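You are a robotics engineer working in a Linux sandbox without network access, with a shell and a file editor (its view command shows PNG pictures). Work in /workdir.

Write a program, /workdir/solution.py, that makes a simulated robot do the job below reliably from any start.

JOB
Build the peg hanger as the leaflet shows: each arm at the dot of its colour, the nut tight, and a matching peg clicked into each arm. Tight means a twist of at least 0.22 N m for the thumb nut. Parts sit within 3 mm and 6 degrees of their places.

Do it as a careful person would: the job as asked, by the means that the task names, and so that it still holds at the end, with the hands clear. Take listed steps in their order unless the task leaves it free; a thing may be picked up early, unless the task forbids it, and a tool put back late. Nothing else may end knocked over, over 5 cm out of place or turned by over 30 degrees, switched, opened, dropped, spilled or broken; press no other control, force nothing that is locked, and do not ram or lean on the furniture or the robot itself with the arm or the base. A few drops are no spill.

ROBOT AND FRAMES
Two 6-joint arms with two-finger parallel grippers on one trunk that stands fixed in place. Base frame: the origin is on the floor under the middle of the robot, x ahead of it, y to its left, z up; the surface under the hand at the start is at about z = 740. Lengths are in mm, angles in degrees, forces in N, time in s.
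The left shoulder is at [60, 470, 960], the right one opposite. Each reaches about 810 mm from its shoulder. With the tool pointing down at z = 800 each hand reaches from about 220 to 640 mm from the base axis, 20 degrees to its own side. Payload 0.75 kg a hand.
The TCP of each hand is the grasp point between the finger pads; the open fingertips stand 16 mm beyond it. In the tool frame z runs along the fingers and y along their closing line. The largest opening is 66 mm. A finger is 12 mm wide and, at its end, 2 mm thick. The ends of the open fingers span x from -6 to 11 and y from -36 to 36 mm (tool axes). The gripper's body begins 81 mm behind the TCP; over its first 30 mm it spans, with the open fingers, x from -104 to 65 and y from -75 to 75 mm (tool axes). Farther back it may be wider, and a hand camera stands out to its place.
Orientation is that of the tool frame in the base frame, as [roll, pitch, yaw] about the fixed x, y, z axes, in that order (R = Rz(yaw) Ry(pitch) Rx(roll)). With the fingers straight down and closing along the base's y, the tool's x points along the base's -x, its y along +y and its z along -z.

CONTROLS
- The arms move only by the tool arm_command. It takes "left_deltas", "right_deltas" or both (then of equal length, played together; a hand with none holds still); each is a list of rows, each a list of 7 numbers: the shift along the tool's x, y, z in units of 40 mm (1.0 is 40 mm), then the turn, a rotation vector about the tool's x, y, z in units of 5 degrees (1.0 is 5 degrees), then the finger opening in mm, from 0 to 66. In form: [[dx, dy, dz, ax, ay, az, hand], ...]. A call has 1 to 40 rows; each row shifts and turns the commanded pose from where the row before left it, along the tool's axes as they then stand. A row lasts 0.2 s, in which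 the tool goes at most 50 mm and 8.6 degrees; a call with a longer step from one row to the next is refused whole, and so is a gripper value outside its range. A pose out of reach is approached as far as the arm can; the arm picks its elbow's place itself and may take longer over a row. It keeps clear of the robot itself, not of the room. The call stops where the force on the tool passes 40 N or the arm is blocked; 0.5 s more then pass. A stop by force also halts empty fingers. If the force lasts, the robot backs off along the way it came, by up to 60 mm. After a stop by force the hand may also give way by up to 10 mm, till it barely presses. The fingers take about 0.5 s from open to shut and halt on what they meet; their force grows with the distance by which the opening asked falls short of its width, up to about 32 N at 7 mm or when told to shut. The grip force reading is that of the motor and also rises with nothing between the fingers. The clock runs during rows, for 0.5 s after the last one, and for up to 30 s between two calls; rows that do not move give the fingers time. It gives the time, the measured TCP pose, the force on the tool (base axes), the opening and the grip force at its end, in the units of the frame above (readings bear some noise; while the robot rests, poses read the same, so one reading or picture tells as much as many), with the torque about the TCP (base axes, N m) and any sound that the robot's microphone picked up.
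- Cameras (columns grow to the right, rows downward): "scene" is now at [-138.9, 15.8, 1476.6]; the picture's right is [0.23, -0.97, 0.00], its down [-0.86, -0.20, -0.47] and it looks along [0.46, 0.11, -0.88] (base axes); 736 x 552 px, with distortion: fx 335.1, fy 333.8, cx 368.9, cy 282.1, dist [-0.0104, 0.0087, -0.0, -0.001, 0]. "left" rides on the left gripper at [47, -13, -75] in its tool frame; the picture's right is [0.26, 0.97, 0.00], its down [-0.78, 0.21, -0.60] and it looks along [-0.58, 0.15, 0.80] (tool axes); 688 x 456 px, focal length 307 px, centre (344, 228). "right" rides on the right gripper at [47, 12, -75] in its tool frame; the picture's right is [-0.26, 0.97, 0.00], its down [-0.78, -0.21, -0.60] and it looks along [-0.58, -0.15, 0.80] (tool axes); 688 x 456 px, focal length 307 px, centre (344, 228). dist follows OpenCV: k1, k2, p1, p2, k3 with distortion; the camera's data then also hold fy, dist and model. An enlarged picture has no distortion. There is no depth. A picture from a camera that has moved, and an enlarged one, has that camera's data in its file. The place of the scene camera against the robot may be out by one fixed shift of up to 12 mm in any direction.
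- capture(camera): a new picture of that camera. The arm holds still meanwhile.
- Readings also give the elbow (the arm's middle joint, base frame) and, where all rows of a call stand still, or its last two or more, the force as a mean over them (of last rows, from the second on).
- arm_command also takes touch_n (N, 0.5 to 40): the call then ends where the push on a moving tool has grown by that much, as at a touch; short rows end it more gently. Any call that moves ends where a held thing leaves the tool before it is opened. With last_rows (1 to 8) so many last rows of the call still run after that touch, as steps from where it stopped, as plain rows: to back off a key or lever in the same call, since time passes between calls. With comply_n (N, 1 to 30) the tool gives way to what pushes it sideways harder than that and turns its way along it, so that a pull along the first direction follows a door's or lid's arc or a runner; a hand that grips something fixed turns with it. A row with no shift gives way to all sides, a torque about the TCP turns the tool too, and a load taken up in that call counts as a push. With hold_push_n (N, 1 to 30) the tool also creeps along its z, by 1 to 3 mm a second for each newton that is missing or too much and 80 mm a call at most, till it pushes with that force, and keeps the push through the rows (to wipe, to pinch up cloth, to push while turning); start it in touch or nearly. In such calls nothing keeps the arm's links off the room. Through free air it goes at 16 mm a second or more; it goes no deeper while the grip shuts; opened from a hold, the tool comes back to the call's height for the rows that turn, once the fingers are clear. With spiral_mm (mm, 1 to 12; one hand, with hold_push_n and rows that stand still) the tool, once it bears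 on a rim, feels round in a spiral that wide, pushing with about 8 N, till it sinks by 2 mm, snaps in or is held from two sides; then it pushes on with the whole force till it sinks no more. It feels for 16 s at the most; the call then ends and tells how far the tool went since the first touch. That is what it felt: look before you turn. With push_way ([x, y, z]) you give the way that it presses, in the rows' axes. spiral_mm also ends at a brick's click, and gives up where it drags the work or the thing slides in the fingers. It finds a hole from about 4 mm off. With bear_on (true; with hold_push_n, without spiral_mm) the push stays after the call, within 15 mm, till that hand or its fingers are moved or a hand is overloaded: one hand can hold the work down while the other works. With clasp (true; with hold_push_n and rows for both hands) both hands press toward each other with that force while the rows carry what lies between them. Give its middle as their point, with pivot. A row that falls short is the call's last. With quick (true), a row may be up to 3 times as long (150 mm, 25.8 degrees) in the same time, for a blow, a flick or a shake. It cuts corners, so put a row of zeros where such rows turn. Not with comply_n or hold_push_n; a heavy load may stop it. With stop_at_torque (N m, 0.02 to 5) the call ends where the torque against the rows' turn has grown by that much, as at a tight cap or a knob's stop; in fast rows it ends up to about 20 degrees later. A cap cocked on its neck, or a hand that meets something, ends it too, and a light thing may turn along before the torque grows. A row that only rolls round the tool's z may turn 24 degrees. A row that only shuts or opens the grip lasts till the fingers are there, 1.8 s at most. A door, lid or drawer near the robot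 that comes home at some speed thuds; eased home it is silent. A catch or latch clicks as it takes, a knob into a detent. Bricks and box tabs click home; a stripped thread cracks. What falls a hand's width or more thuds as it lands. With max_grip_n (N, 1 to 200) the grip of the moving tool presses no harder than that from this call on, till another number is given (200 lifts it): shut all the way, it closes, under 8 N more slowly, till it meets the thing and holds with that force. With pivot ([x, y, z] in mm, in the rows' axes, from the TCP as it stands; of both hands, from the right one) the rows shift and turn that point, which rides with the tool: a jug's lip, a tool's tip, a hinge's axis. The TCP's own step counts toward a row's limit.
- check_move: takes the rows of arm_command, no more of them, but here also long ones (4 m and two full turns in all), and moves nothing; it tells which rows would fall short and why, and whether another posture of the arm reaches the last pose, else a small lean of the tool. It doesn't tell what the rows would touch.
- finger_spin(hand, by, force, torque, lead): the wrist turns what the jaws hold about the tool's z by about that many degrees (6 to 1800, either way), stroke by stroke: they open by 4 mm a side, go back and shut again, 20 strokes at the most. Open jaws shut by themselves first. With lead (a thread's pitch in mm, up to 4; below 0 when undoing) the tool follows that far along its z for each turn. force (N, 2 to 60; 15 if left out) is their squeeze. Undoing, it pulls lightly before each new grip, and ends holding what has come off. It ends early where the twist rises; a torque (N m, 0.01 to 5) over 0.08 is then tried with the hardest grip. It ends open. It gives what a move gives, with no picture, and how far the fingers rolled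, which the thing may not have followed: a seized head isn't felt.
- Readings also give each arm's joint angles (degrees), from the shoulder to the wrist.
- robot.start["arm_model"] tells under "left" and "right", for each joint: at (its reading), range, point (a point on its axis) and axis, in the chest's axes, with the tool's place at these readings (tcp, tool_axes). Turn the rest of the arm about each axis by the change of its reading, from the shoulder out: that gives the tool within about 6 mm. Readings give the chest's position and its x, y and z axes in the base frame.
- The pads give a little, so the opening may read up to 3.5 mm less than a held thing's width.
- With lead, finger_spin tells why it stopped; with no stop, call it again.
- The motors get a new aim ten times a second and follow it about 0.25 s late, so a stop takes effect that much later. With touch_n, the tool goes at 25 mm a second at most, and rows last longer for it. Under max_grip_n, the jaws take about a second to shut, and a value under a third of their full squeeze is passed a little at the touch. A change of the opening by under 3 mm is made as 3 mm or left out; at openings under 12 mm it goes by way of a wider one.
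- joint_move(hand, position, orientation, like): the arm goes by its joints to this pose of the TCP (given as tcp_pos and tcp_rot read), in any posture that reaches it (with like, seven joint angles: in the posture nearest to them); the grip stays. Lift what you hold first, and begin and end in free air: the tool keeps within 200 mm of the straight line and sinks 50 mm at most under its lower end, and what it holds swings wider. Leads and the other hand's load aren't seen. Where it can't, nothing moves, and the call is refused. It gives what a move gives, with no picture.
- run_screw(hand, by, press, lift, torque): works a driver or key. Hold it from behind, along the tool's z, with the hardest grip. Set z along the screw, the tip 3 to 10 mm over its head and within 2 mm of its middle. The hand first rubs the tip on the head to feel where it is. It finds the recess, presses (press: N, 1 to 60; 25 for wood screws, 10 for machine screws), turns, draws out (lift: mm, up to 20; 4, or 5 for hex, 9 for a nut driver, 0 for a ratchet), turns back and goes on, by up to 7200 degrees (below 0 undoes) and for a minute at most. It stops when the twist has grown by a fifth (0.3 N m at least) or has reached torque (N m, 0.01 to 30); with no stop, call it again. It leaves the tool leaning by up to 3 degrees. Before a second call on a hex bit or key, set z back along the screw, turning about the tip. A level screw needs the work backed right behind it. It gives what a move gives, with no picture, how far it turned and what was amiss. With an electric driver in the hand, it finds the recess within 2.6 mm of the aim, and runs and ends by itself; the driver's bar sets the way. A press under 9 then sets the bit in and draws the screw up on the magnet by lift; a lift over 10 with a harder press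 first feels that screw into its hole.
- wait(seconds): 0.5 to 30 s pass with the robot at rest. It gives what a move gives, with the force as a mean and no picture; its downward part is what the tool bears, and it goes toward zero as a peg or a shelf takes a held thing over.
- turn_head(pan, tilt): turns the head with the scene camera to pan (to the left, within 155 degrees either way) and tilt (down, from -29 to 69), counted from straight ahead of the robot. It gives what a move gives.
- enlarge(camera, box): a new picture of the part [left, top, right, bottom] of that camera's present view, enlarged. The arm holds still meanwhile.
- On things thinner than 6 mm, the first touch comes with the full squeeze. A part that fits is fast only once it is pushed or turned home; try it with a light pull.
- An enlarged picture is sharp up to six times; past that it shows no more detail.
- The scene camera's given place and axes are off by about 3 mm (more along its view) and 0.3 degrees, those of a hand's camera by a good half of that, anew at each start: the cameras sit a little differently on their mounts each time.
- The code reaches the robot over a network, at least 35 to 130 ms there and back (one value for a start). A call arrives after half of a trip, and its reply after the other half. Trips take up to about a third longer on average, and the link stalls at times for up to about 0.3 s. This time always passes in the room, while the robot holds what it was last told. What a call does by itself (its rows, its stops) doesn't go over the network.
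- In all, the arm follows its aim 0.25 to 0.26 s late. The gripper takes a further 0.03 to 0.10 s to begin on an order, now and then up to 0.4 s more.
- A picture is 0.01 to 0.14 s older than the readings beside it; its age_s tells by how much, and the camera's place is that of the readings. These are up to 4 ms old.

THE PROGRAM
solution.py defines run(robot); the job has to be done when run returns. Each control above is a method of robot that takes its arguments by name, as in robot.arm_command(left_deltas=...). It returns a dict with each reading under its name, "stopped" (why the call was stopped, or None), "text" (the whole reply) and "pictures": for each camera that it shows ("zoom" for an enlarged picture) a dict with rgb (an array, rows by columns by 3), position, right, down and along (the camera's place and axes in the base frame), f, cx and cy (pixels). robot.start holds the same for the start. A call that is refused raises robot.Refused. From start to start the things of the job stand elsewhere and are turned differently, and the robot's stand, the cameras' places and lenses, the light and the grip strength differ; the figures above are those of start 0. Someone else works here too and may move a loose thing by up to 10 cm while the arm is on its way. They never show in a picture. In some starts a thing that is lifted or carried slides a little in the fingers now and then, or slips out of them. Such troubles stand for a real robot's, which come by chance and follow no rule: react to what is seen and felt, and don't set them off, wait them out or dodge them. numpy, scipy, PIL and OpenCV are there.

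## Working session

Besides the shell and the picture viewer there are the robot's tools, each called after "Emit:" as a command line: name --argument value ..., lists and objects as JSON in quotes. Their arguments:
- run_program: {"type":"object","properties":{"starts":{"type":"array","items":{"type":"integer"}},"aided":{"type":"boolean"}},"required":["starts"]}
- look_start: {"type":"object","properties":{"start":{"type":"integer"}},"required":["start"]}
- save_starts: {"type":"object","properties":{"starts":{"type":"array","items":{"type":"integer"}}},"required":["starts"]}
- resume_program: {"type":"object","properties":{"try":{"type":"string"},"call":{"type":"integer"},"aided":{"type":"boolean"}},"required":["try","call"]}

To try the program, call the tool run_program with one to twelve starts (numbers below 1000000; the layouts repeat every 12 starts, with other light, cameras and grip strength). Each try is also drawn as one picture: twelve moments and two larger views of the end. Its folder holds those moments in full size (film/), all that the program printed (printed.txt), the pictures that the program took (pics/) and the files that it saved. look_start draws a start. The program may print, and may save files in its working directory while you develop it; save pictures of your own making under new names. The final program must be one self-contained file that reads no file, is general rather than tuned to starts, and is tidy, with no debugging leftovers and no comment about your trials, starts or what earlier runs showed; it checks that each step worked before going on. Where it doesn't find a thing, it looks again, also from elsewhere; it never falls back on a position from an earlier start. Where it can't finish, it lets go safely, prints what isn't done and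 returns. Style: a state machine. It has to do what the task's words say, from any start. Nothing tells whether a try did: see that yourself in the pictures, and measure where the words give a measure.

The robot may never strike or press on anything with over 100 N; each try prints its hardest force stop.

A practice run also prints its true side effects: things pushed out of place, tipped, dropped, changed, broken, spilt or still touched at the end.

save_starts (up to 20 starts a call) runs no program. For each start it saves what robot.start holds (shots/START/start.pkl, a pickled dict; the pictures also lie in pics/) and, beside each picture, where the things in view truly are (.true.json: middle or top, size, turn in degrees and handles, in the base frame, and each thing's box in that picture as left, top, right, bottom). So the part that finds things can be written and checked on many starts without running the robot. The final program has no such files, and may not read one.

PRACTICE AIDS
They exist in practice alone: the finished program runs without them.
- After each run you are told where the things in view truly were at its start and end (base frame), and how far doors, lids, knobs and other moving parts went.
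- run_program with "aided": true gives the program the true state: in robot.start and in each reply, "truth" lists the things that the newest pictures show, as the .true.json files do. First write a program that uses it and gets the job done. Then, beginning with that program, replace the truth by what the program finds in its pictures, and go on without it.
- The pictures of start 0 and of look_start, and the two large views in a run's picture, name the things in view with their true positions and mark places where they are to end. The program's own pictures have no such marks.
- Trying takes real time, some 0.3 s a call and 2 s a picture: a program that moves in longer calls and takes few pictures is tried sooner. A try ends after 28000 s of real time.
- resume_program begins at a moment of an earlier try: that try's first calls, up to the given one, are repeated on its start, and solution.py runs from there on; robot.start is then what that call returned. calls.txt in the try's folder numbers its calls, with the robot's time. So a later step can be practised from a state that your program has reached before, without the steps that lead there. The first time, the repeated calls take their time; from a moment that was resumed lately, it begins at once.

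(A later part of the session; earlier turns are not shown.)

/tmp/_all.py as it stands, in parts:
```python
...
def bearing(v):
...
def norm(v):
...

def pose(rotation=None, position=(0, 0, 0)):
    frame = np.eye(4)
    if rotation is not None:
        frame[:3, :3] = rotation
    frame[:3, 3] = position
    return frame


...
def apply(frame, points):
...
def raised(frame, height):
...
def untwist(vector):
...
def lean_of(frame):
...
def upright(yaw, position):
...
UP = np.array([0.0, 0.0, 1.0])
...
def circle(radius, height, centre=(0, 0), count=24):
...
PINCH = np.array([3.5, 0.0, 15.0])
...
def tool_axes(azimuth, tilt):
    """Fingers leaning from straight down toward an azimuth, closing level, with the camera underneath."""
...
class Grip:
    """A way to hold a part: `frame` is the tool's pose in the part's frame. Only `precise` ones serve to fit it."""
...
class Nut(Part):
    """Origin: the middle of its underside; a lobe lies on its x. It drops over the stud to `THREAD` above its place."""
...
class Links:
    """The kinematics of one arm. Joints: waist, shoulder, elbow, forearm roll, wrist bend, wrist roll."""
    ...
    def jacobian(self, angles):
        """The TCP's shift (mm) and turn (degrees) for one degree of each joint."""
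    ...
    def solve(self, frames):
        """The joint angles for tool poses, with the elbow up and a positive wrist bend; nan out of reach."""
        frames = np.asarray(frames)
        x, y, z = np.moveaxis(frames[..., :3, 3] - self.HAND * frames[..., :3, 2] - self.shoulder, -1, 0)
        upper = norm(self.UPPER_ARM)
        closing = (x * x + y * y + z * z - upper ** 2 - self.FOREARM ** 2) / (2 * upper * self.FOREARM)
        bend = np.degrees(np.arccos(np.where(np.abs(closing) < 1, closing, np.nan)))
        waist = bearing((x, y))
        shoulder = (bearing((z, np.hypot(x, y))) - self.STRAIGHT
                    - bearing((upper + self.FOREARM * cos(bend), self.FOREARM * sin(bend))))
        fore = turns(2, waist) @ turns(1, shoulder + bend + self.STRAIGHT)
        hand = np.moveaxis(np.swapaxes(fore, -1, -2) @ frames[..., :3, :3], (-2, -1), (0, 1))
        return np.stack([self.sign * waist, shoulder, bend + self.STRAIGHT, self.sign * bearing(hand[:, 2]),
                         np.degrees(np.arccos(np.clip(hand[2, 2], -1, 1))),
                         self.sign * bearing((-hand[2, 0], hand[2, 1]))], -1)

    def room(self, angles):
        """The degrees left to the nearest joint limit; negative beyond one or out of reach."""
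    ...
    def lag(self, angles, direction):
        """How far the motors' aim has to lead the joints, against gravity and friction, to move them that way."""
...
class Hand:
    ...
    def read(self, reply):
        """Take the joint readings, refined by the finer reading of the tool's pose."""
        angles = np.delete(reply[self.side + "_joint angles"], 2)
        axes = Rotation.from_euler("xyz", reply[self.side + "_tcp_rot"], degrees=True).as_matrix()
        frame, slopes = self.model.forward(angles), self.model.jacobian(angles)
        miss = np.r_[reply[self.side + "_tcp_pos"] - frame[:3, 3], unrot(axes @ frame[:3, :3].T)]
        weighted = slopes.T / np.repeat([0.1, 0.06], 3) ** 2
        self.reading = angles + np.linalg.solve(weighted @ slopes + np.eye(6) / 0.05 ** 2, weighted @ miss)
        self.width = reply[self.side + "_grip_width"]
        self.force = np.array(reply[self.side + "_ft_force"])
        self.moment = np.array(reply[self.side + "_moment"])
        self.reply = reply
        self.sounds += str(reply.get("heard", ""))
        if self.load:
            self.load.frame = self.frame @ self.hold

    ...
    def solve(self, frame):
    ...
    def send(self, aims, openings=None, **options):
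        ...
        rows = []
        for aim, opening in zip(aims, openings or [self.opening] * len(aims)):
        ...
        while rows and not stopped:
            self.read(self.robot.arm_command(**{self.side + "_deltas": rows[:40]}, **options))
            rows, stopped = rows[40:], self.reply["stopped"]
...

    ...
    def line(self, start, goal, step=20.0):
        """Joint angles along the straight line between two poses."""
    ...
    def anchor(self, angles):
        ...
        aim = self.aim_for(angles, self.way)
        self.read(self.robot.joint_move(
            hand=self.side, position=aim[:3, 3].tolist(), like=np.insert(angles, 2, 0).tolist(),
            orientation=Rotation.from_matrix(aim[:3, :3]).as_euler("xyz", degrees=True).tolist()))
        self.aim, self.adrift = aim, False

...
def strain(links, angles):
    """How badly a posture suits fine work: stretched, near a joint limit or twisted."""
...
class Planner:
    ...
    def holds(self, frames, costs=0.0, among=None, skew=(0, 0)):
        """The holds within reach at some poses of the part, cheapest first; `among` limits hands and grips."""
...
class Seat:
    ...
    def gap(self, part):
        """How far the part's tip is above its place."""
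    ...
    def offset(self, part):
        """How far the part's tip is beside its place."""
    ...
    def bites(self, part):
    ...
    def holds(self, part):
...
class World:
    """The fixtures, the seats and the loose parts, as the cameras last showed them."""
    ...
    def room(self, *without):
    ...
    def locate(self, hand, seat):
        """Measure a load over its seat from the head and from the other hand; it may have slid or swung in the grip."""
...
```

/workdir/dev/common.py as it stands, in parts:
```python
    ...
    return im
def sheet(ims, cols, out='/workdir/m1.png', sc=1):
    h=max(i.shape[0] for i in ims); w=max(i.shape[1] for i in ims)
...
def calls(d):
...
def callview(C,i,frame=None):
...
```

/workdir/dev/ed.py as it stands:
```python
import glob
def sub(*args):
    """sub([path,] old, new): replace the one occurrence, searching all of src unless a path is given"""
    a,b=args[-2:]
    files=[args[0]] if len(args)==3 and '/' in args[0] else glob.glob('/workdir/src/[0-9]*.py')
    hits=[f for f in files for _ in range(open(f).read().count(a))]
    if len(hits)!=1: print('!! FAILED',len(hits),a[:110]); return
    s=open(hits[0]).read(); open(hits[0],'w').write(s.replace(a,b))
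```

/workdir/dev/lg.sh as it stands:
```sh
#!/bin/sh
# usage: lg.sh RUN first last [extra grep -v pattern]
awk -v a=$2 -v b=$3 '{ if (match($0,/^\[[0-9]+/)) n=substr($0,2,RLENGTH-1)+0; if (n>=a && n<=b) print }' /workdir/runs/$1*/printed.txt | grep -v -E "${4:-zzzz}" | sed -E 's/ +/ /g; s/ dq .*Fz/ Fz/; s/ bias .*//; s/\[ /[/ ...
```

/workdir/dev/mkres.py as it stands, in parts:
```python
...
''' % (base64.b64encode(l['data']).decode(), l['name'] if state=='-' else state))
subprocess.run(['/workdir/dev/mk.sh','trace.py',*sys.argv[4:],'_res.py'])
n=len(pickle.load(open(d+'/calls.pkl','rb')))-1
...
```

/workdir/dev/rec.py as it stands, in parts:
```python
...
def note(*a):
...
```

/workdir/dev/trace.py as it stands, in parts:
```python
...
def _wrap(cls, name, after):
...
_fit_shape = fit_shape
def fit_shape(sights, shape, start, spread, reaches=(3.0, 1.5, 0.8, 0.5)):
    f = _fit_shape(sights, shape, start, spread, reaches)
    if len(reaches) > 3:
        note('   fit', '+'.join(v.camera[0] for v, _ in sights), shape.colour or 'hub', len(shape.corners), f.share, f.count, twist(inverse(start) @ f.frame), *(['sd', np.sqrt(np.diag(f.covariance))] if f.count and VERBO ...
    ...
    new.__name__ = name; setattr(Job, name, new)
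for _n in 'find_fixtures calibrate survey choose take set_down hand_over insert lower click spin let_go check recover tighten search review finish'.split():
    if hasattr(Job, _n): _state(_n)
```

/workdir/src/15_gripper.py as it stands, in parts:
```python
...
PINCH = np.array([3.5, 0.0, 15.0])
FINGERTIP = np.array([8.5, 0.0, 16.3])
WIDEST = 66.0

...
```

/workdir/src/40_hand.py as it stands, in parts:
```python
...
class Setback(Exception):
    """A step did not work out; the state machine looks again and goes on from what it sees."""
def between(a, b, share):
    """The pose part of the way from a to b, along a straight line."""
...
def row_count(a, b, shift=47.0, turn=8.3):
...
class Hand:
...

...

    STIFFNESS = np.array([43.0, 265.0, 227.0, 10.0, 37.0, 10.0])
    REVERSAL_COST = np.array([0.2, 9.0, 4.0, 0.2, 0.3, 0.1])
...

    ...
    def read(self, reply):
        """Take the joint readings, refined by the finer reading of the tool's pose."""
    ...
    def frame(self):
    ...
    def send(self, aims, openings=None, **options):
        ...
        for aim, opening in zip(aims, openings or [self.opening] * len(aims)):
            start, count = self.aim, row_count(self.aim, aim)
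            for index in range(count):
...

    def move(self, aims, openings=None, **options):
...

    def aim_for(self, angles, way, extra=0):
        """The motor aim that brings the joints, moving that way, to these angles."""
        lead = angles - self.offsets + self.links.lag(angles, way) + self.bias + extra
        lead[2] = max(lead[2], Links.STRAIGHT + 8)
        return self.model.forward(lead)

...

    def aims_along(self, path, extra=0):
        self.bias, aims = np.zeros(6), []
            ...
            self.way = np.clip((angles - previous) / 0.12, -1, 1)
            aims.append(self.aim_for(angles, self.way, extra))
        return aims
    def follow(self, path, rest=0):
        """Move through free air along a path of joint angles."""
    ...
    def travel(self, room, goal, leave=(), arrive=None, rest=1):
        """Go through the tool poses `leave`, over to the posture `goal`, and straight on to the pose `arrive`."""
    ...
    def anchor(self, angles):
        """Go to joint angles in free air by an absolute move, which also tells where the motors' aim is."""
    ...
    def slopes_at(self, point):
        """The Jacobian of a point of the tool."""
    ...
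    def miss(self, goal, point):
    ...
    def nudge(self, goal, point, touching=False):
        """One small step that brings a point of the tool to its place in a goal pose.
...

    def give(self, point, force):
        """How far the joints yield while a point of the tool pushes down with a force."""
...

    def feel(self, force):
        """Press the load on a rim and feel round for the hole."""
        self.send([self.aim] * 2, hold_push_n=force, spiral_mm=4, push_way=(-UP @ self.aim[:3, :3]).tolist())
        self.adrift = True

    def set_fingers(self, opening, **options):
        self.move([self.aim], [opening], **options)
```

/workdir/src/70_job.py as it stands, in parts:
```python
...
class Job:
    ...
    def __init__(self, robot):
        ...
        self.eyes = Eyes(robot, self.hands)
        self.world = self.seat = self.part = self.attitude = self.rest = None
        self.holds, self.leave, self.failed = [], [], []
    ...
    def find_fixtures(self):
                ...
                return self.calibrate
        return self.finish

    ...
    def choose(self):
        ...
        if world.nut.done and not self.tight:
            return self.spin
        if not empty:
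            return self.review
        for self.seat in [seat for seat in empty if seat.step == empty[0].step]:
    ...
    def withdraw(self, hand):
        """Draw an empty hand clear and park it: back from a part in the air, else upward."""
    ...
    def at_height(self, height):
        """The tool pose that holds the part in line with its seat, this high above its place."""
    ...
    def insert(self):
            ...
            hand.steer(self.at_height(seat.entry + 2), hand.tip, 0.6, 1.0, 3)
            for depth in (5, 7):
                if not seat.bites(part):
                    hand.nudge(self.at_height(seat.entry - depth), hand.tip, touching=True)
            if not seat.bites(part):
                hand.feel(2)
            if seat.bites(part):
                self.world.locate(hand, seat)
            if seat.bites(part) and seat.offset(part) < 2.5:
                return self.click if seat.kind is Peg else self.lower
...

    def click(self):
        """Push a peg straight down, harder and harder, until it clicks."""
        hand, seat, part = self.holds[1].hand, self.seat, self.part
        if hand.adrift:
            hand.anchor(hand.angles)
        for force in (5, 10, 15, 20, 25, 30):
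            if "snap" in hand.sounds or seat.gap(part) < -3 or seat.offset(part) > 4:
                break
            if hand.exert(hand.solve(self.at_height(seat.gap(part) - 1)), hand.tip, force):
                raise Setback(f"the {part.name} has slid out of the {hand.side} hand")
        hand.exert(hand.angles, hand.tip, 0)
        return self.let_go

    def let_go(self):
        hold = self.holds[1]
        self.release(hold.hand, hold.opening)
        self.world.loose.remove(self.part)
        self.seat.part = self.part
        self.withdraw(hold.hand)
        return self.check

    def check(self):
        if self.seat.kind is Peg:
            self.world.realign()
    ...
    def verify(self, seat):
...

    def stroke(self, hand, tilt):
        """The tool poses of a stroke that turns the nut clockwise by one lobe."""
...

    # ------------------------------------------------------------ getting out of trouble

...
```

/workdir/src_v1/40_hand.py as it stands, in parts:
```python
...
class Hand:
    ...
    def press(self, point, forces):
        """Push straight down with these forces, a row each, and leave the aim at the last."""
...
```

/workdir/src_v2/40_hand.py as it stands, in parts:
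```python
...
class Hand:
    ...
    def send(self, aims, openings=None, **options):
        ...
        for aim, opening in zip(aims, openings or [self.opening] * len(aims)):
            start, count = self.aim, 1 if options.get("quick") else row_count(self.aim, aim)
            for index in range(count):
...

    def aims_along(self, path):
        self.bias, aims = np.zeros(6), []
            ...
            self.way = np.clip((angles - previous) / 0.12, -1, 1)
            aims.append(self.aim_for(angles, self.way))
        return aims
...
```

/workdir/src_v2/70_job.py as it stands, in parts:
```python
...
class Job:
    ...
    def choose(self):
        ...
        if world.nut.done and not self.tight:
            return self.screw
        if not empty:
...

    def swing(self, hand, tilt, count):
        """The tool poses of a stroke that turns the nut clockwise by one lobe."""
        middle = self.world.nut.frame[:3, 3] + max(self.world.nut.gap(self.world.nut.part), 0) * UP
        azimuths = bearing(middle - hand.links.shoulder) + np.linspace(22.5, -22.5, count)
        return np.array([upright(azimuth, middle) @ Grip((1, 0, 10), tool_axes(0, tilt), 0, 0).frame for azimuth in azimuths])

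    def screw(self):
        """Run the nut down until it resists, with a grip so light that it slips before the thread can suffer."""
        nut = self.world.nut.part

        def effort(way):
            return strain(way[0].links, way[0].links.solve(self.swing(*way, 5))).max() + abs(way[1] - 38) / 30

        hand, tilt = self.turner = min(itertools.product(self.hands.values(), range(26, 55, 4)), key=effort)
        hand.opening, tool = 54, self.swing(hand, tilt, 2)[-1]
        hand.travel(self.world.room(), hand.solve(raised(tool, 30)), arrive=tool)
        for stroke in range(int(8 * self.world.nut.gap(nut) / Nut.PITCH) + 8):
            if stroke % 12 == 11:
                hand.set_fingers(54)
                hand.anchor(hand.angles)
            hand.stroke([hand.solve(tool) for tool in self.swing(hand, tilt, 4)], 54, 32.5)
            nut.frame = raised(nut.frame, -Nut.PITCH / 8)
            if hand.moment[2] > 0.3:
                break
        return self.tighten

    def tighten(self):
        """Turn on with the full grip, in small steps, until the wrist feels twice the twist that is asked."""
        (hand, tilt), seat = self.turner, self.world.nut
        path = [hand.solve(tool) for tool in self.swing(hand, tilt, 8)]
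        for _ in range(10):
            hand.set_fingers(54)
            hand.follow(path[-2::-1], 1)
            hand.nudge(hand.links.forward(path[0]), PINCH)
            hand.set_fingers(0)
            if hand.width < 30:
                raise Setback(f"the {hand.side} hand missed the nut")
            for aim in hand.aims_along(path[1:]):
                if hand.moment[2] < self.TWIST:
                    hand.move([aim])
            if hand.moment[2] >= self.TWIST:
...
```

```bash
cd /workdir/dev && cat > w2.py <<'EOF'
from common import *
D=[]
for d in sorted(glob.glob('/workdir/runs/02*')+glob.glob('/workdir/runs/019*')):
    try: C=calls(d)
    except Exception as e: continue
    aim={}; cnt={}
    for i,(n,kw,r) in enumerate(C):
        if isinstance(r,str): continue
        for side in ('left','right'):
            Lk=Links(side)
            if n=='joint_move' and kw['hand']==side:
                aim[side]=pose(Rotation.from_euler('xyz',kw['orientation'],degrees=True).as_matrix(),kw['position']); cnt[side]=0
            elif n=='arm_command' and side+'_deltas' in kw and side in aim:
                if r['stopped'] or 'out of reach' in r['text']: aim.pop(side); continue
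                for row in kw[side+'_deltas']: aim[side]=aim[side]@untwist(np.r_[np.array(row[:3])*40,np.array(row[3:6])*5])
                cnt[side]+=1
            else: continue
            if cnt[side]>12: continue
            q=np.delete(r[side+'_joint angles'],2); J=Lk.jacobian(q); J[:3]=np.degrees(J[:3])/1000
            tau=J.T@np.r_[r[side+'_ft_force'],r[side+'_moment']]
            e=Lk.solve(aim[side])-q-Lk.lag(q,0)
            if np.isfinite(e).all(): D.append(np.r_[e,tau])
D=np.array(D); print(len(D))
import matplotlib; matplotlib.use('Agg'); import matplotlib.pyplot as plt
f,a=plt.subplots(2,3,figsize=(13,8))
for j in range(6):
    a.flat[j].plot(D[:,j],-D[:,6+j],'.',ms=4); a.flat[j].grid(); a.flat[j].set_title('joint %d'%(j+1))
plt.tight_layout(); plt.savefig('/workdir/m1.png',dpi=80)
EOF
python3 w2.py
```

```text
265Traceback (most recent call last):
  File "/workdir/dev/w2.py", line 24, in <module>
    import matplotlib; matplotlib.use('Agg'); import matplotlib.pyplot as plt
    ^^^^^^^^^^^^^^^^^
ModuleNotFoundError: No module named 'matplotlib'
```

View /workdir/m1.png

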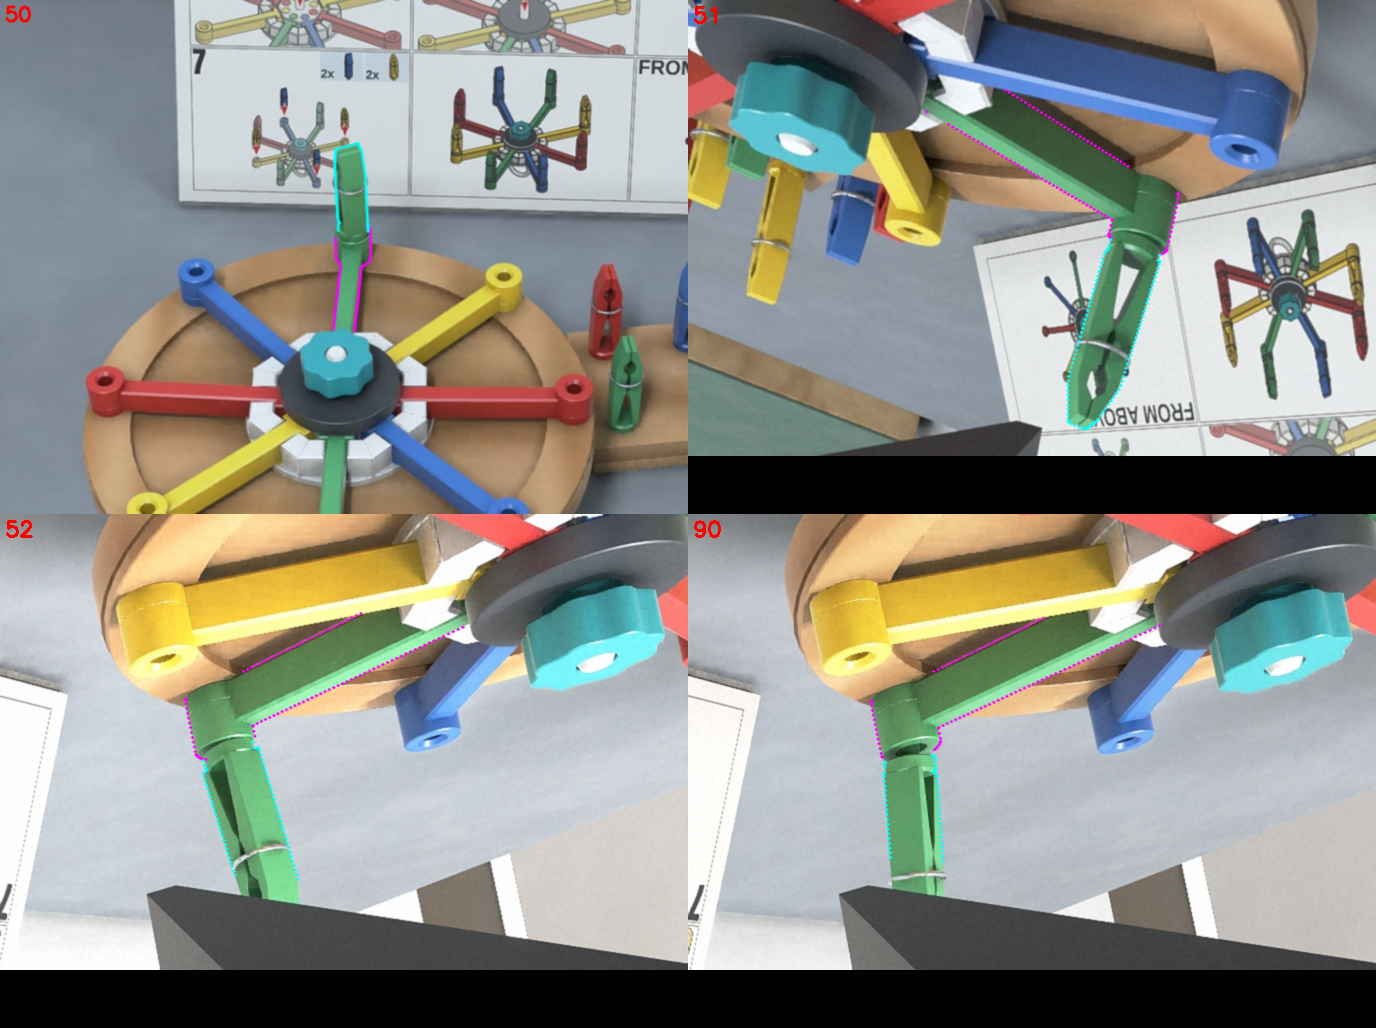

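```bash
cd /workdir/dev && cat >> common.py <<'EOF'
def scatter(series, title='', size=(420,330)):
    X=np.concatenate([s[0] for s in series]); Y=np.concatenate([s[1] for s in series])
    im=np.full((size[1],size[0],3),255,np.uint8); x0,x1,y0,y1=X.min(),X.max(),Y.min(),Y.max()
    px=lambda x,y:(int(20+(x-x0)/(x1-x0+1e-9)*(size[0]-40)),int(size[1]-20-(y-y0)/(y1-y0+1e-9)*(size[1]-50)))
    cv2.line(im,px(0,y0),px(0,y1),(200,200,200)); cv2.line(im,px(x0,0),px(x1,0),(200,200,200))
    for (xs,ys),c in zip(series,[(200,0,0),(0,0,220),(0,150,0),(0,150,220)]):
        for x,y in zip(xs,ys): cv2.circle(im,px(x,y),2,c,-1)
    cv2.putText(im,'%s x %.2f..%.2f y %.2f..%.2f'%(title,x0,x1,y0,y1),(4,16),0,.5,(0,0,0),1); return im
EOF
sed -i '/^import matplotlib/,$d' w2.py; cat >> w2.py <<'EOF'
sheet([scatter([(D[:,j],-D[:,6+j])],'j%d'%(j+1)) for j in range(6)],3)
EOF
python3 w2.py
```

```text
265
```

View /workdir/m1.png

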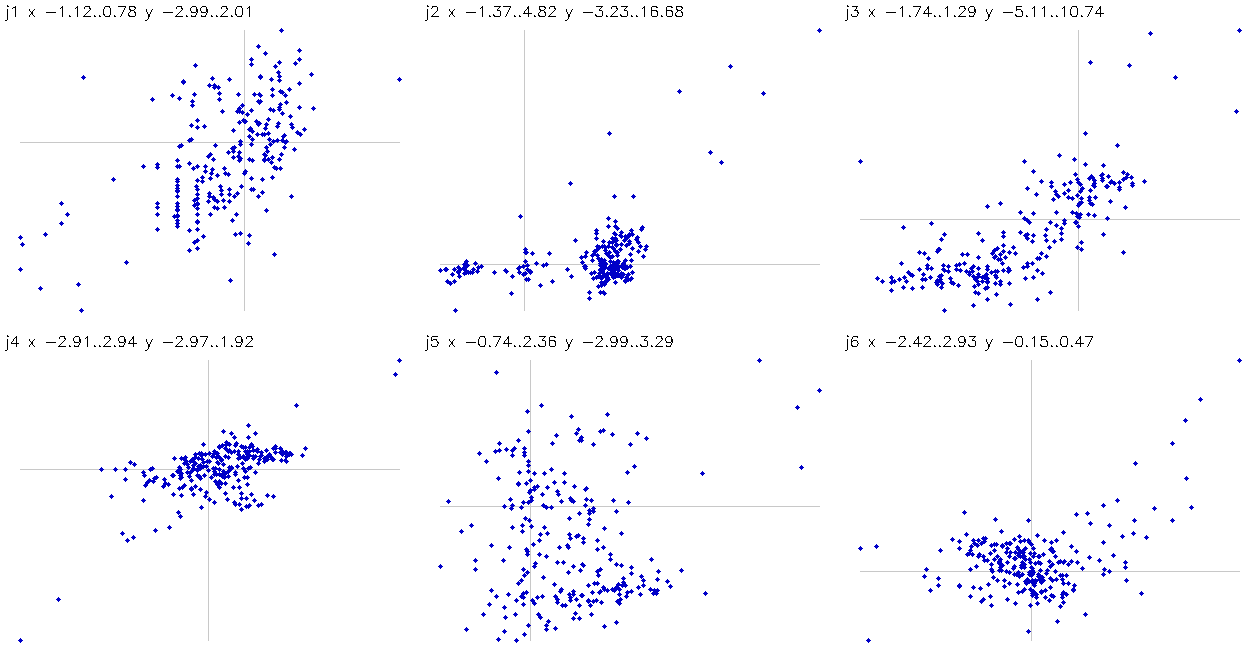

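```bash
cd /workdir/dev && cat > e8.py <<'EOF'
from ed import sub
import re
sub('STIFFNESS = np.array([43.0, 265.0, 227.0, 10.0, 37.0, 10.0])','STIFFNESS = np.array([200.0, 265.0, 300.0, 55.0, 55.0, 10.0])')
s=open('/workdir/src/40_hand.py').read()
a=s.index('    def give(self'); b=s.index('    def feel(self')
s=s[:a]+'''    def press(self, goal, point, force):
        """Push down with a point of the tool wherever that is, and keep the tool turned as in a goal pose."""
        def squared():
            return self.solve(pose(goal[:3, :3], apply(self.frame, point) - goal[:3, :3] @ point))

        give = np.degrees(-force * np.degrees(0.001) * self.slopes_at(point)[2] / self.STIFFNESS)
        self.way = np.clip(give / 0.15, -1, 1)
        aim = self.aim_for(squared() + give, self.way)
        self.move([between(self.aim, aim, 0.5), aim])
        self.bias = np.clip(self.bias + 0.6 * (squared() - self.angles), -1.5, 1.5)

'''+s[b:]
s=s.replace('''        self.adrift = True

    def set_fingers''','''        self.adrift = True

    def stroke(self, path, wide, tight):
        """Swing back along a path with open fingers, then grip and swing forward again, all in one go."""
        aims = self.aims_along(path[-2::-1] + path[1:])
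        back, forth = aims[:len(path) - 1], aims[len(path) - 1:]
        pause = [raised(self.aim, 0.1), self.aim], [back[-1], raised(back[-1], 0.1), back[-1]]
        self.move(pause[0] + back + pause[1] + forth, [wide] * (len(back) + 3) + [tight] * (len(forth) + 2), quick=True)

    def set_fingers''')
open('/workdir/src/40_hand.py','w').write(s)
sub('start, count = self.aim, row_count(self.aim, aim)','start, count = self.aim, 1 if options.get("quick") else row_count(self.aim, aim)')
sub('def aim_for(self, angles, way, extra=0):','def aim_for(self, angles, way):')
sub(' + self.bias + extra\n',' + self.bias\n')
sub('def aims_along(self, path, extra=0):','def aims_along(self, path):')
sub('self.aim_for(angles, self.way, extra))','self.aim_for(angles, self.way))')
sub('FINGERTIP = np.array([8.5, 0.0, 16.3])\n','')
s=open('/workdir/src/70_job.py').read()
a=s.index('    def click(self'); b=s.index('    def let_go(self')
s=s[:a]+'''    def click(self):
        """Push a peg straight down, harder and harder, until it clicks."""
        hand, seat, part = self.holds[1].hand, self.seat, self.part
        if hand.adrift:
            hand.anchor(hand.angles)
        for force in (7, 11, 15, 19, 23, 26, 29):
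            if "snap" in hand.sounds or seat.gap(part) < -3 or seat.offset(part) > 4:
                break
            hand.press(self.at_height(0), hand.tip, force)
        return self.square

    def square(self):
        """Set a clicked peg upright under a light push."""
        hand = self.holds[1].hand
        for _ in range(3):
            hand.press(self.at_height(0), hand.tip, 5)
            self.world.locate(hand, self.seat)
            if lean_of(self.part.frame) < 2:
                break
        hand.press(hand.frame, hand.tip, 0)
        return self.let_go

'''+s[b:]
a=s.index('    def stroke(self'); b=s.index('    # ------------------------------------------------------------ getting out of trouble')
s=s[:a]+'''    def swing(self, hand, tilt, count):
        """The tool poses of a stroke that turns the nut clockwise by one lobe."""
        seat = self.world.nut
        middle = seat.frame[:3, 3] + max(seat.gap(seat.part), 0) * UP
        azimuths = bearing(middle - hand.links.shoulder) + np.linspace(22.5, -22.5, count)
        grip = Grip((1, 0, 10), tool_axes(0, tilt), 0, 0)
        return np.array([upright(azimuth, middle) @ grip.frame for azimuth in azimuths])

    def screw(self):
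        """Run the nut down with a grip so light that it slips before the thread can suffer."""
        seat = self.world.nut

        def effort(way):
            return strain(way[0].links, way[0].links.solve(self.swing(*way, 5))).max() + abs(way[1] - 38) / 30

        hand, tilt = self.turner = min(itertools.product(self.hands.values(), range(26, 55, 4)), key=effort)
        hand.opening, tool = 54, self.swing(hand, tilt, 2)[-1]
        hand.travel(self.world.room(), hand.solve(raised(tool, 30)), arrive=tool)
        for stroke in range(int(8 * seat.gap(seat.part) / Nut.PITCH)):
            if stroke % 12 == 11:
                hand.set_fingers(54)
                hand.anchor(hand.angles)
            hand.stroke([hand.solve(tool) for tool in self.swing(hand, tilt, 4)], 54, 32.5)
            seat.part.frame = raised(seat.part.frame, -Nut.PITCH / 8)
            if hand.moment[2] > 0.3:
                break
        return self.tighten

    def tighten(self):
        """Turn on with the full grip, in small steps, until the wrist feels twice the twist that is asked."""
        (hand, tilt), seat = self.turner, self.world.nut
        tools, twisted = self.swing(hand, tilt, 8), False
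        for _ in range(12):
            hand.set_fingers(54)
            hand.follow([hand.solve(tool) for tool in tools[-2::-1]], 1)
            hand.nudge(tools[0], PINCH)
            hand.set_fingers(0)
            if hand.width < 30:
                raise Setback(f"the {hand.side} hand missed the nut")
            for aim in hand.aims_along([hand.solve(tool) for tool in tools[1:]]):
                if not twisted:
                    hand.move([aim])
                    twisted = hand.moment[2] > self.TWIST
            if twisted:
                break
        hand.set_fingers(54)
        self.withdraw(hand)
        self.world.realign()
        self.verify(seat)
        self.tight = twisted and seat.gap(seat.part) < 2.5
        if not self.tight:
            raise Setback("the nut is not tight")
        return self.choose

'''+s[b:]
s=s.replace('return self.spin','return self.screw').replace('return self.review','return self.finish')
s=s.replace('self.world = self.seat = self.part = self.attitude = self.rest = None','self.world = self.seat = self.part = self.attitude = self.rest = self.turner = None')
open('/workdir/src/70_job.py','w').write(s)
sub('''            for depth in (5, 7):
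                if not seat.bites(part):
                    hand.nudge(self.at_height(seat.entry - depth), hand.tip, touching=True)
            if not seat.bites(part):
                hand.feel(2)
''','''            for depth in (5, 7):
                if not seat.bites(part):
                    hand.nudge(self.at_height(seat.entry - depth), hand.tip, touching=True)
            if seat.kind is Peg:
                hand.press(self.at_height(0), hand.tip, 3)
            if not seat.bites(part):
                hand.feel(2)
''')
t=open('trace.py').read()
t=re.sub(r"_wrap\(Hand, 'exert'.*\n", "_wrap(Hand, 'press', lambda H, out, b, goal, point, force: note('   press', force, -H.miss(goal, point), 'dQ', H.angles - b, 'B', H.bias, H.force, H.width, H.reply.get('heard') or '', 'SHORT' * ('out of reach' in H.reply['text'])))\n", t)
t=t.replace('click spin let_go','click square screw let_go')
t=t.replace("""def fit_shape(sights""","""QUIET = [0]
_realign = World.realign
def realign(self):
    QUIET[0] = 1; before = [s.frame for s in self.seats if s.kind is Peg]; _realign(self); QUIET[0] = 0
    note('   realigned', np.array([norm((s.frame - b)[:2, 3]) for s, b in zip([s for s in self.seats if s.kind is Peg], before)]))
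World.realign = realign
def fit_shape(sights""").replace("if len(reaches) > 3:","if len(reaches) > 3 and not QUIET[0]:")
open('trace.py','w').write(t)
EOF
python3 e8.py; cat > x12.py <<'EOF'

_N = [0]
def PATCH(job):
    if job.holds: job.world.locate(job.holds[1].hand, job.seat)
def STOP(job, name):
    _N[0] += name == 'recover'
    return _N[0] >= 2
EOF
cd ..; python3 dev/mkres.py 028_start0 45 square x12.py
```

```text
028_start0 resume with call 466 let_go
```

Emit:
resume_program --try "028_start0" --call 466

```text
start 0: the program ran to its end; ended at 797 s after 51 calls; force stops 0; side effects: ph peg0 is still touched; picture: runs/029_start0/film.png
truly, at the start (base frame, mm): hanger arm middle [618.0, 296.0, 749.0], turned 5.0 degrees; hanger arm middle [444.0, 181.0, 749.0], turned 179.0 degrees; hanger arm middle [438.0, 443.0, 749.0], turned 150.0 degrees; hanger arm middle [603.0, 351.0, 749.0], turned -8.0 degrees; hanger arm middle [482.0, 236.0, 749.0], turned 18.0 degrees; hanger arm middle [600.0, 480.0, 749.0], turned 94.0 degrees; hanger arm middle [655.0, 192.0, 749.0], turned -72.0 degrees; hanger arm middle [460.0, 314.0, 749.0], turned -4.0 degrees; clamping disc middle [316.0, -251.0, 744.0], turned -135.0 degrees; swivel peg middle [579.0, -193.0, 785.0], turned -82.0 degrees; swivel peg middle [641.0, -233.0, 785.0], turned -82.0 degrees; swivel peg middle [566.0, -98.0, 785.0], turned -82.0 degrees; swivel peg middle [628.0, -138.0, 785.0], turned -82.0 degrees; swivel peg middle [622.0, -90.0, 785.0], turned -82.0 degrees; swivel peg middle [573.0, -145.0, 785.0], turned -82.0 degrees; swivel peg middle [635.0, -186.0, 785.0], turned -82.0 degrees
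truly, at the end (base frame, mm): hanger arm middle [521.0, -29.0, 853.0], turned -90.0 degrees; hanger arm middle [471.0, 99.0, 832.0], turned 131.0 degrees; hanger arm middle [447.0, 45.0, 840.0], turned 179.0 degrees; hanger arm middle [469.0, -8.0, 847.0], turned -135.0 degrees; hanger arm middle [522.0, 118.0, 830.0], turned 89.0 degrees; hanger arm middle [574.0, -9.0, 842.0], turned -45.0 degrees; hanger arm middle [597.0, 43.0, 832.0], turned 0.0 degrees; hanger arm middle [574.0, 96.0, 830.0], turned 44.0 degrees; clamping disc middle [522.0, 45.0, 846.0], turned -44.0 degrees; swivel peg middle [523.0, -69.0, 905.0], turned -91.0 degrees; swivel peg middle [639.0, -235.0, 785.0], turned -83.0 degrees; swivel peg middle [566.0, -99.0, 785.0], turned -83.0 degrees; swivel peg middle [627.0, -139.0, 785.0], turned -83.0 degrees; swivel peg middle [621.0, -92.0, 785.0], turned -83.0 degrees; swivel peg middle [572.0, -146.0, 785.0], turned -83.0 degrees; swivel peg middle [640.0, 48.0, 864.0], turned 30.0 degrees
0.26 -0.01 -0.49  0.16  0.09] Fz 4.7 
[39 790s 419r]    press 3 [ 1.42 -0.42  5.73 -0.33 -0.14 -0.13] dQ [ 0.02 -0.03  0.35 -0.15 -0.21  0.02] B [-0.1   0.13  0.2  -0.28 -0.08 -0.03] [7.7 9.6 9.5] 13.8  
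[40 790s 421r]    fit s red 128 0.94 92 [ 0.33 -0.48  0.    0.    0.01  1.2 ]
[41 790s 423r]    fit l red 128 0.88 74 [ 1.43  0.66  0.13  0.03  0.07 -0.16]
[42 790s 425r]    fit r red 128 0.97 116 [-0.1   1.02 -0.28  0.02  0.   -0.1 ]
[42 790s 425r]    fit s+l+r red 132 0.57 81 [-0.39 -0.28 -0.22 -0.15  0.55 -0.13]
[42 790s 425r]    fit s+l+r red 132 0.44 55 [-0.36 -3.71  1.79  0.05 -0.32  0.1 ]
[42 790s 425r]    fit s+l+r red 132 0.42 70 [ -1.72  -7.28  -5.4  -10.02   2.94  -0.02]
[42 790s 425r]    fit s+l+r red 132 0.47 60 [-0.67 -5.24  4.32 -6.3   1.    0.24]
[42 790s 425r]    located tip [  2.15  -1.45 -12.91] turn [ -4.72   2.92 178.86]
[43 793s 442r]    follow 6 [-5.27  5.75 -8.56  0.37  0.57  0.23] bias [-0.4  -0.56 -0.4  -0.44  0.7  -0.62]
[44 793s 444r]    fit s red 128 0.0 0 [0. 0. 0. 0. 0. 0.]
[45 793s 446r]    fit l red 128 0.06 5 [-0.35  1.55 -0.19 -0.    0.    0.02]
[46 793s 448r]    fit r red 128 0.0 0 [0. 0. 0. 0. 0. 0.]
[46 793s 448r]    fit s+l red 132 0.39 39 [-1.85 -0.13  0.71  0.12  1.88 -0.2 ]
[46 793s 448r]    fit s+l red 132 0.49 44 [-2.92  0.7   3.17  0.22  1.86 -0.44]
[46 793s 448r]    fit s+l red 132 0.4 35 [-0.55  1.01 -0.9   6.65  0.49 -0.9 ]
[46 793s 448r]    fit s+l red 132 0.46 41 [-2.74 -1.34 -1.28  0.29  2.08 -0.61]
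[46 793s 448r]    located tip [-0.72 -2.5   7.97] turn [ -7.28  -5.2  178.31]
[47 795s 460r]    follow 4 [-4.02  3.41 -7.16  0.07  0.39  0.25] bias [-0.4  -0.33 -0.65 -0.17  0.7  -0.37]
[48 796s 468r]    nudge [ 2.92 -2.74  2.22  0.08 -0.25 -0.12] dq [-0.75 -0.52 -0.09 -0.32  0.05 -0.39] way [-1 -1  1 -1 -1 -1] bias [-0.05 -0.18 -0.56 -0.15  0.64 -0.12] Fz -2.3 
[49 796s 470r]    fit s red 128 0.0 0 [0. 0. 0. 0. 0. 0.]
[50 796s 472r]    fit l red 128 0.0 0 [0. 0. 0. 0. 0. 0.]
[51 796s 474r]    fit r red 128 0.0 0 [0. 0. 0. 0. 0. 0.]
[51 796s 474r]    fit s+l red 132 0.32 34 [ 0.88  1.21 -0.48  1.27 -0.45 -0.8 ]
[51 796s 474r]    fit s+l red 132 0.22 25 [ 0.57  0.82  1.97  0.53 -0.32 -0.2 ]
[51 796s 474r]    fit s+l red 132 0.07 10 [-0.2  -1.95 -0.68 -3.95 -0.29 -0.26]
[51 796s 474r]    fit s+l red 132 0.3 33 [ 0.41  1.78  3.13  4.73 -0.38  0.57]
Setback: the red peg has slipped in the right hand
[51 796s 474r] == recover
Setback: there is no place to put the red peg down
[51 796s 474r] == recover
real time 200
```

```bash
cd /workdir; sh dev/lg.sh 029 0 900 "follow|fit |nudge |fingers" | head -150
```

```text
[3 0s 282r] located tip [0.35 -0.02 0.51] turn [7.16 2.78 -157.37]
[3 0s 282r] == square
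[4 756s 291r] press 5 [1.06 0.27 -0.2 0.4 -0.1 -0.26] dQ [1.04 -1.53 3.55 5.62 -5.38 2.41] B [-0.01 -0.02 0.17 0.64 -0.03 -0.41] [8.4 -4.6 9.8] 13.8 
[7 756s 298r] located tip [0.1 -0.05 0.19] turn [-0.01 0.55 -150.7 ]
[8 758s 306r] press 0 [0.13 -0.17 0.35 -0.14 -0.04 0.15] dQ [0.03 -0.05 0.12 0.46 -0.12 -0.33] B [-0.02 0.01 0.05 0.28 0.04 -0.11] [-3.7 0.8 0.9] 13.8 
[8 758s 306r] == let_go
[11 764s 318r] == check
[12 764s 320r] realigned [0.13 0.53 5.12 0.83 0.99 3.02 0.45 4.48]
[15 764s 325r] inspected True green peg gap 0.22 off 0.42 turn [0.85 0.42 -149.91]
[15 764s 325r] == choose
[15 764s 325r] == take red peg -90 R(0,20 az7 t29 b68) R(0,20 az0 t29 b48)
[24 777s 345r] == insert
[28 781s 363r] located tip [0.66 -0.64 25.34] turn [-0.21 -0.27 -178.62]
[33 784s 383r] located tip [-0.99 0.46 14.44] turn [0.18 -0.41 179.87]
[37 788s 406r] nudge! [0.95 -0.32 4.05 -0.26 0.11 -0.21] Fz 3.6 
[38 789s 412r] nudge! [1.87 0.25 5.18 -0.16 -0.13 -0.26] Fz 4.7 
[39 790s 419r] press 3 [1.42 -0.42 5.73 -0.33 -0.14 -0.13] dQ [0.02 -0.03 0.35 -0.15 -0.21 0.02] B [-0.1 0.13 0.2 -0.28 -0.08 -0.03] [7.7 9.6 9.5] 13.8 
[42 790s 425r] located tip [2.15 -1.45 -12.91] turn [-4.72 2.92 178.86]
[46 793s 448r] located tip [-0.72 -2.5 7.97] turn [-7.28 -5.2 178.31]
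Setback: the red peg has slipped in the right hand
[51 796s 474r] == recover
Setback: there is no place to put the red peg down
[51 796s 474r] == recover
real time 200
```

```bash
cd /workdir/dev && python3 show.py 029 31 32 33 40 41 42 && sh lg.sh 029 24 42 "nudge " | head -40
```

```text
[24 777s 345r] fingers 0 13.8 [0.45 -0.07 0.23 -0. -0.01 -0.18] -0.06
[24 777s 345r] == insert
[25 781s 357r] follow 13 [0.26 -0.27 0.04 0.27 0.03 0.05]
[26 781s 358r] fit s red 128 0.94 110 [0.32 0.15 -0. 0.01 -0. -0.05]
[27 781s 361r] fit l red 128 0.94 90 [0.41 0.25 0.33 -0.01 0.04 -0.08]
[28 781s 363r] fit r red 128 0.98 119 [-1.02 -0.01 0.47 0.03 -0.08 0.14]
[28 781s 363r] fit s+l+r red 132 0.61 105 [-0.82 0.8 0.3 0.14 0.14 1.27]
[28 781s 363r] fit s+l+r red 132 0.61 105 [-0.78 -0.43 -1.83 12.04 -0.01 1.28]
[28 781s 363r] fit s+l+r red 132 0.45 71 [-1.5 -0.89 -1.09 6.12 -0.37 0.84]
[28 781s 363r] fit s+l+r red 132 0.47 78 [-1.32 -0.12 -0.95 7.41 -0.27 -0.76]
[28 781s 363r] located tip [0.66 -0.64 25.34] turn [-0.21 -0.27 -178.62]
[29 783s 372r] follow 2 [-0.76 -0.29 0.45 0.15 -0.01 0.04]
[31 784s 378r] fit s red 128 0.97 109 [-0.12 0.09 -0. 0.01 -0. -0.15]
[32 784s 380r] fit l red 128 0.97 89 [0.59 0.12 -0.09 -0. -0. 0.01]
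[33 784s 383r] fit r red 128 0.99 119 [-0.67 0.53 -0.35 0.03 -0.11 0.17]
[33 784s 383r] fit s+l+r red 132 0.59 102 [0.03 -0.24 0.54 -0.29 -0.05 -0.31]
[33 784s 383r] fit s+l+r red 132 0.22 35 [0.31 2.95 3.38 8.54 1. -1.97]
[33 784s 383r] fit s+l+r red 132 0.19 30 [-0.22 -0.52 1.55 -3.28 1.16 -1.43]
[33 784s 383r] fit s+l+r red 132 0.19 36 [0.2 1.13 3.78 6.66 -0.17 -1.46]
[33 784s 383r] located tip [-0.99 0.46 14.44] turn [0.18 -0.41 179.87]
[37 788s 406r] nudge! [0.95 -0.32 4.05 -0.26 0.11 -0.21] Fz 3.6 
[38 789s 412r] nudge! [1.87 0.25 5.18 -0.16 -0.13 -0.26] Fz 4.7 
[39 790s 419r] press 3 [1.42 -0.42 5.73 -0.33 -0.14 -0.13] dQ [0.02 -0.03 0.35 -0.15 -0.21 0.02] B [-0.1 0.13 0.2 -0.28 -0.08 -0.03] [7.7 9.6 9.5] 13.8 
[40 790s 421r] fit s red 128 0.94 92 [0.33 -0.48 0. 0. 0.01 1.2 ]
[41 790s 423r] fit l red 128 0.88 74 [1.43 0.66 0.13 0.03 0.07 -0.16]
[42 790s 425r] fit r red 128 0.97 116 [-0.1 1.02 -0.28 0.02 0. -0.1 ]
[42 790s 425r] fit s+l+r red 132 0.57 81 [-0.39 -0.28 -0.22 -0.15 0.55 -0.13]
[42 790s 425r] fit s+l+r red 132 0.44 55 [-0.36 -3.71 1.79 0.05 -0.32 0.1 ]
[42 790s 425r] fit s+l+r red 132 0.42 70 [-1.72 -7.28 -5.4 -10.02 2.94 -0.02]
[42 790s 425r] fit s+l+r red 132 0.47 60 [-0.67 -5.24 4.32 -6.3 1. 0.24]
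[42 790s 425r] located tip [2.15 -1.45 -12.91] turn [-4.72 2.92 178.86]
```

View /workdir/m1.png

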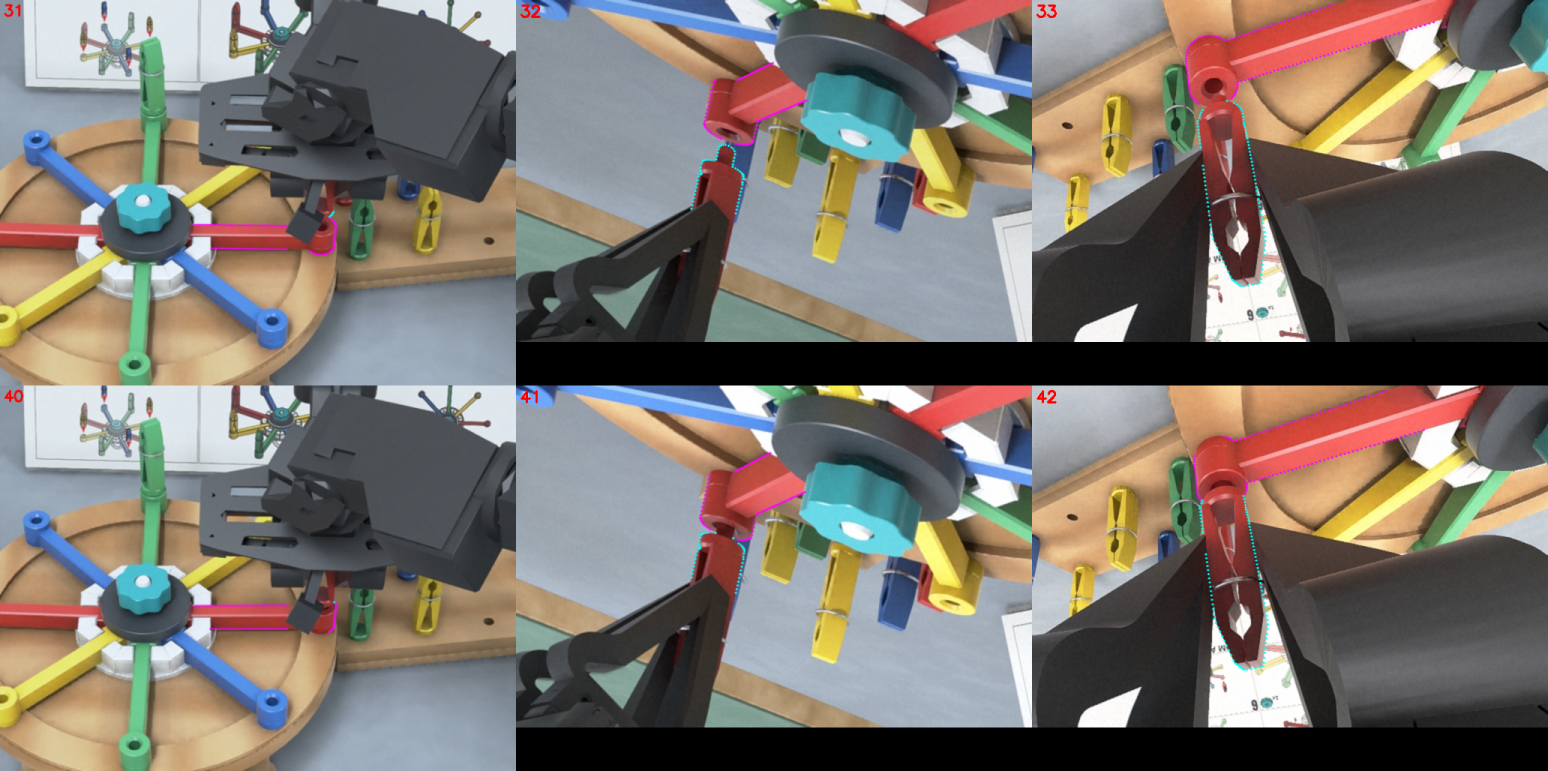

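```bash
cd /workdir/dev && python3 - <<'EOF'
from common import *
ims=[]
for run,cs in (('028',(65,66,67,80)),('029',(45,46))):
    d=glob.glob('/workdir/runs/'+run+'*')[0]; C=calls(d)
    for c in cs:
        im=callview(C,c).rgb.astype(np.uint8)[:,:,::-1].copy(); cv2.putText(im,run+' %d'%c,(5,22),0,.7,(0,0,255),2); ims.append(cv2.resize(im,(688,round(im.shape[0]*688/im.shape[1])))[:516])
    for i,(n,kw,r) in enumerate(C):
        if not isinstance(r,str) and r.get('heard'): print(run,i,n,r['heard'])
sheet(ims,3,sc=.7)
EOF
```

```text
028 44 arm_command snap
```

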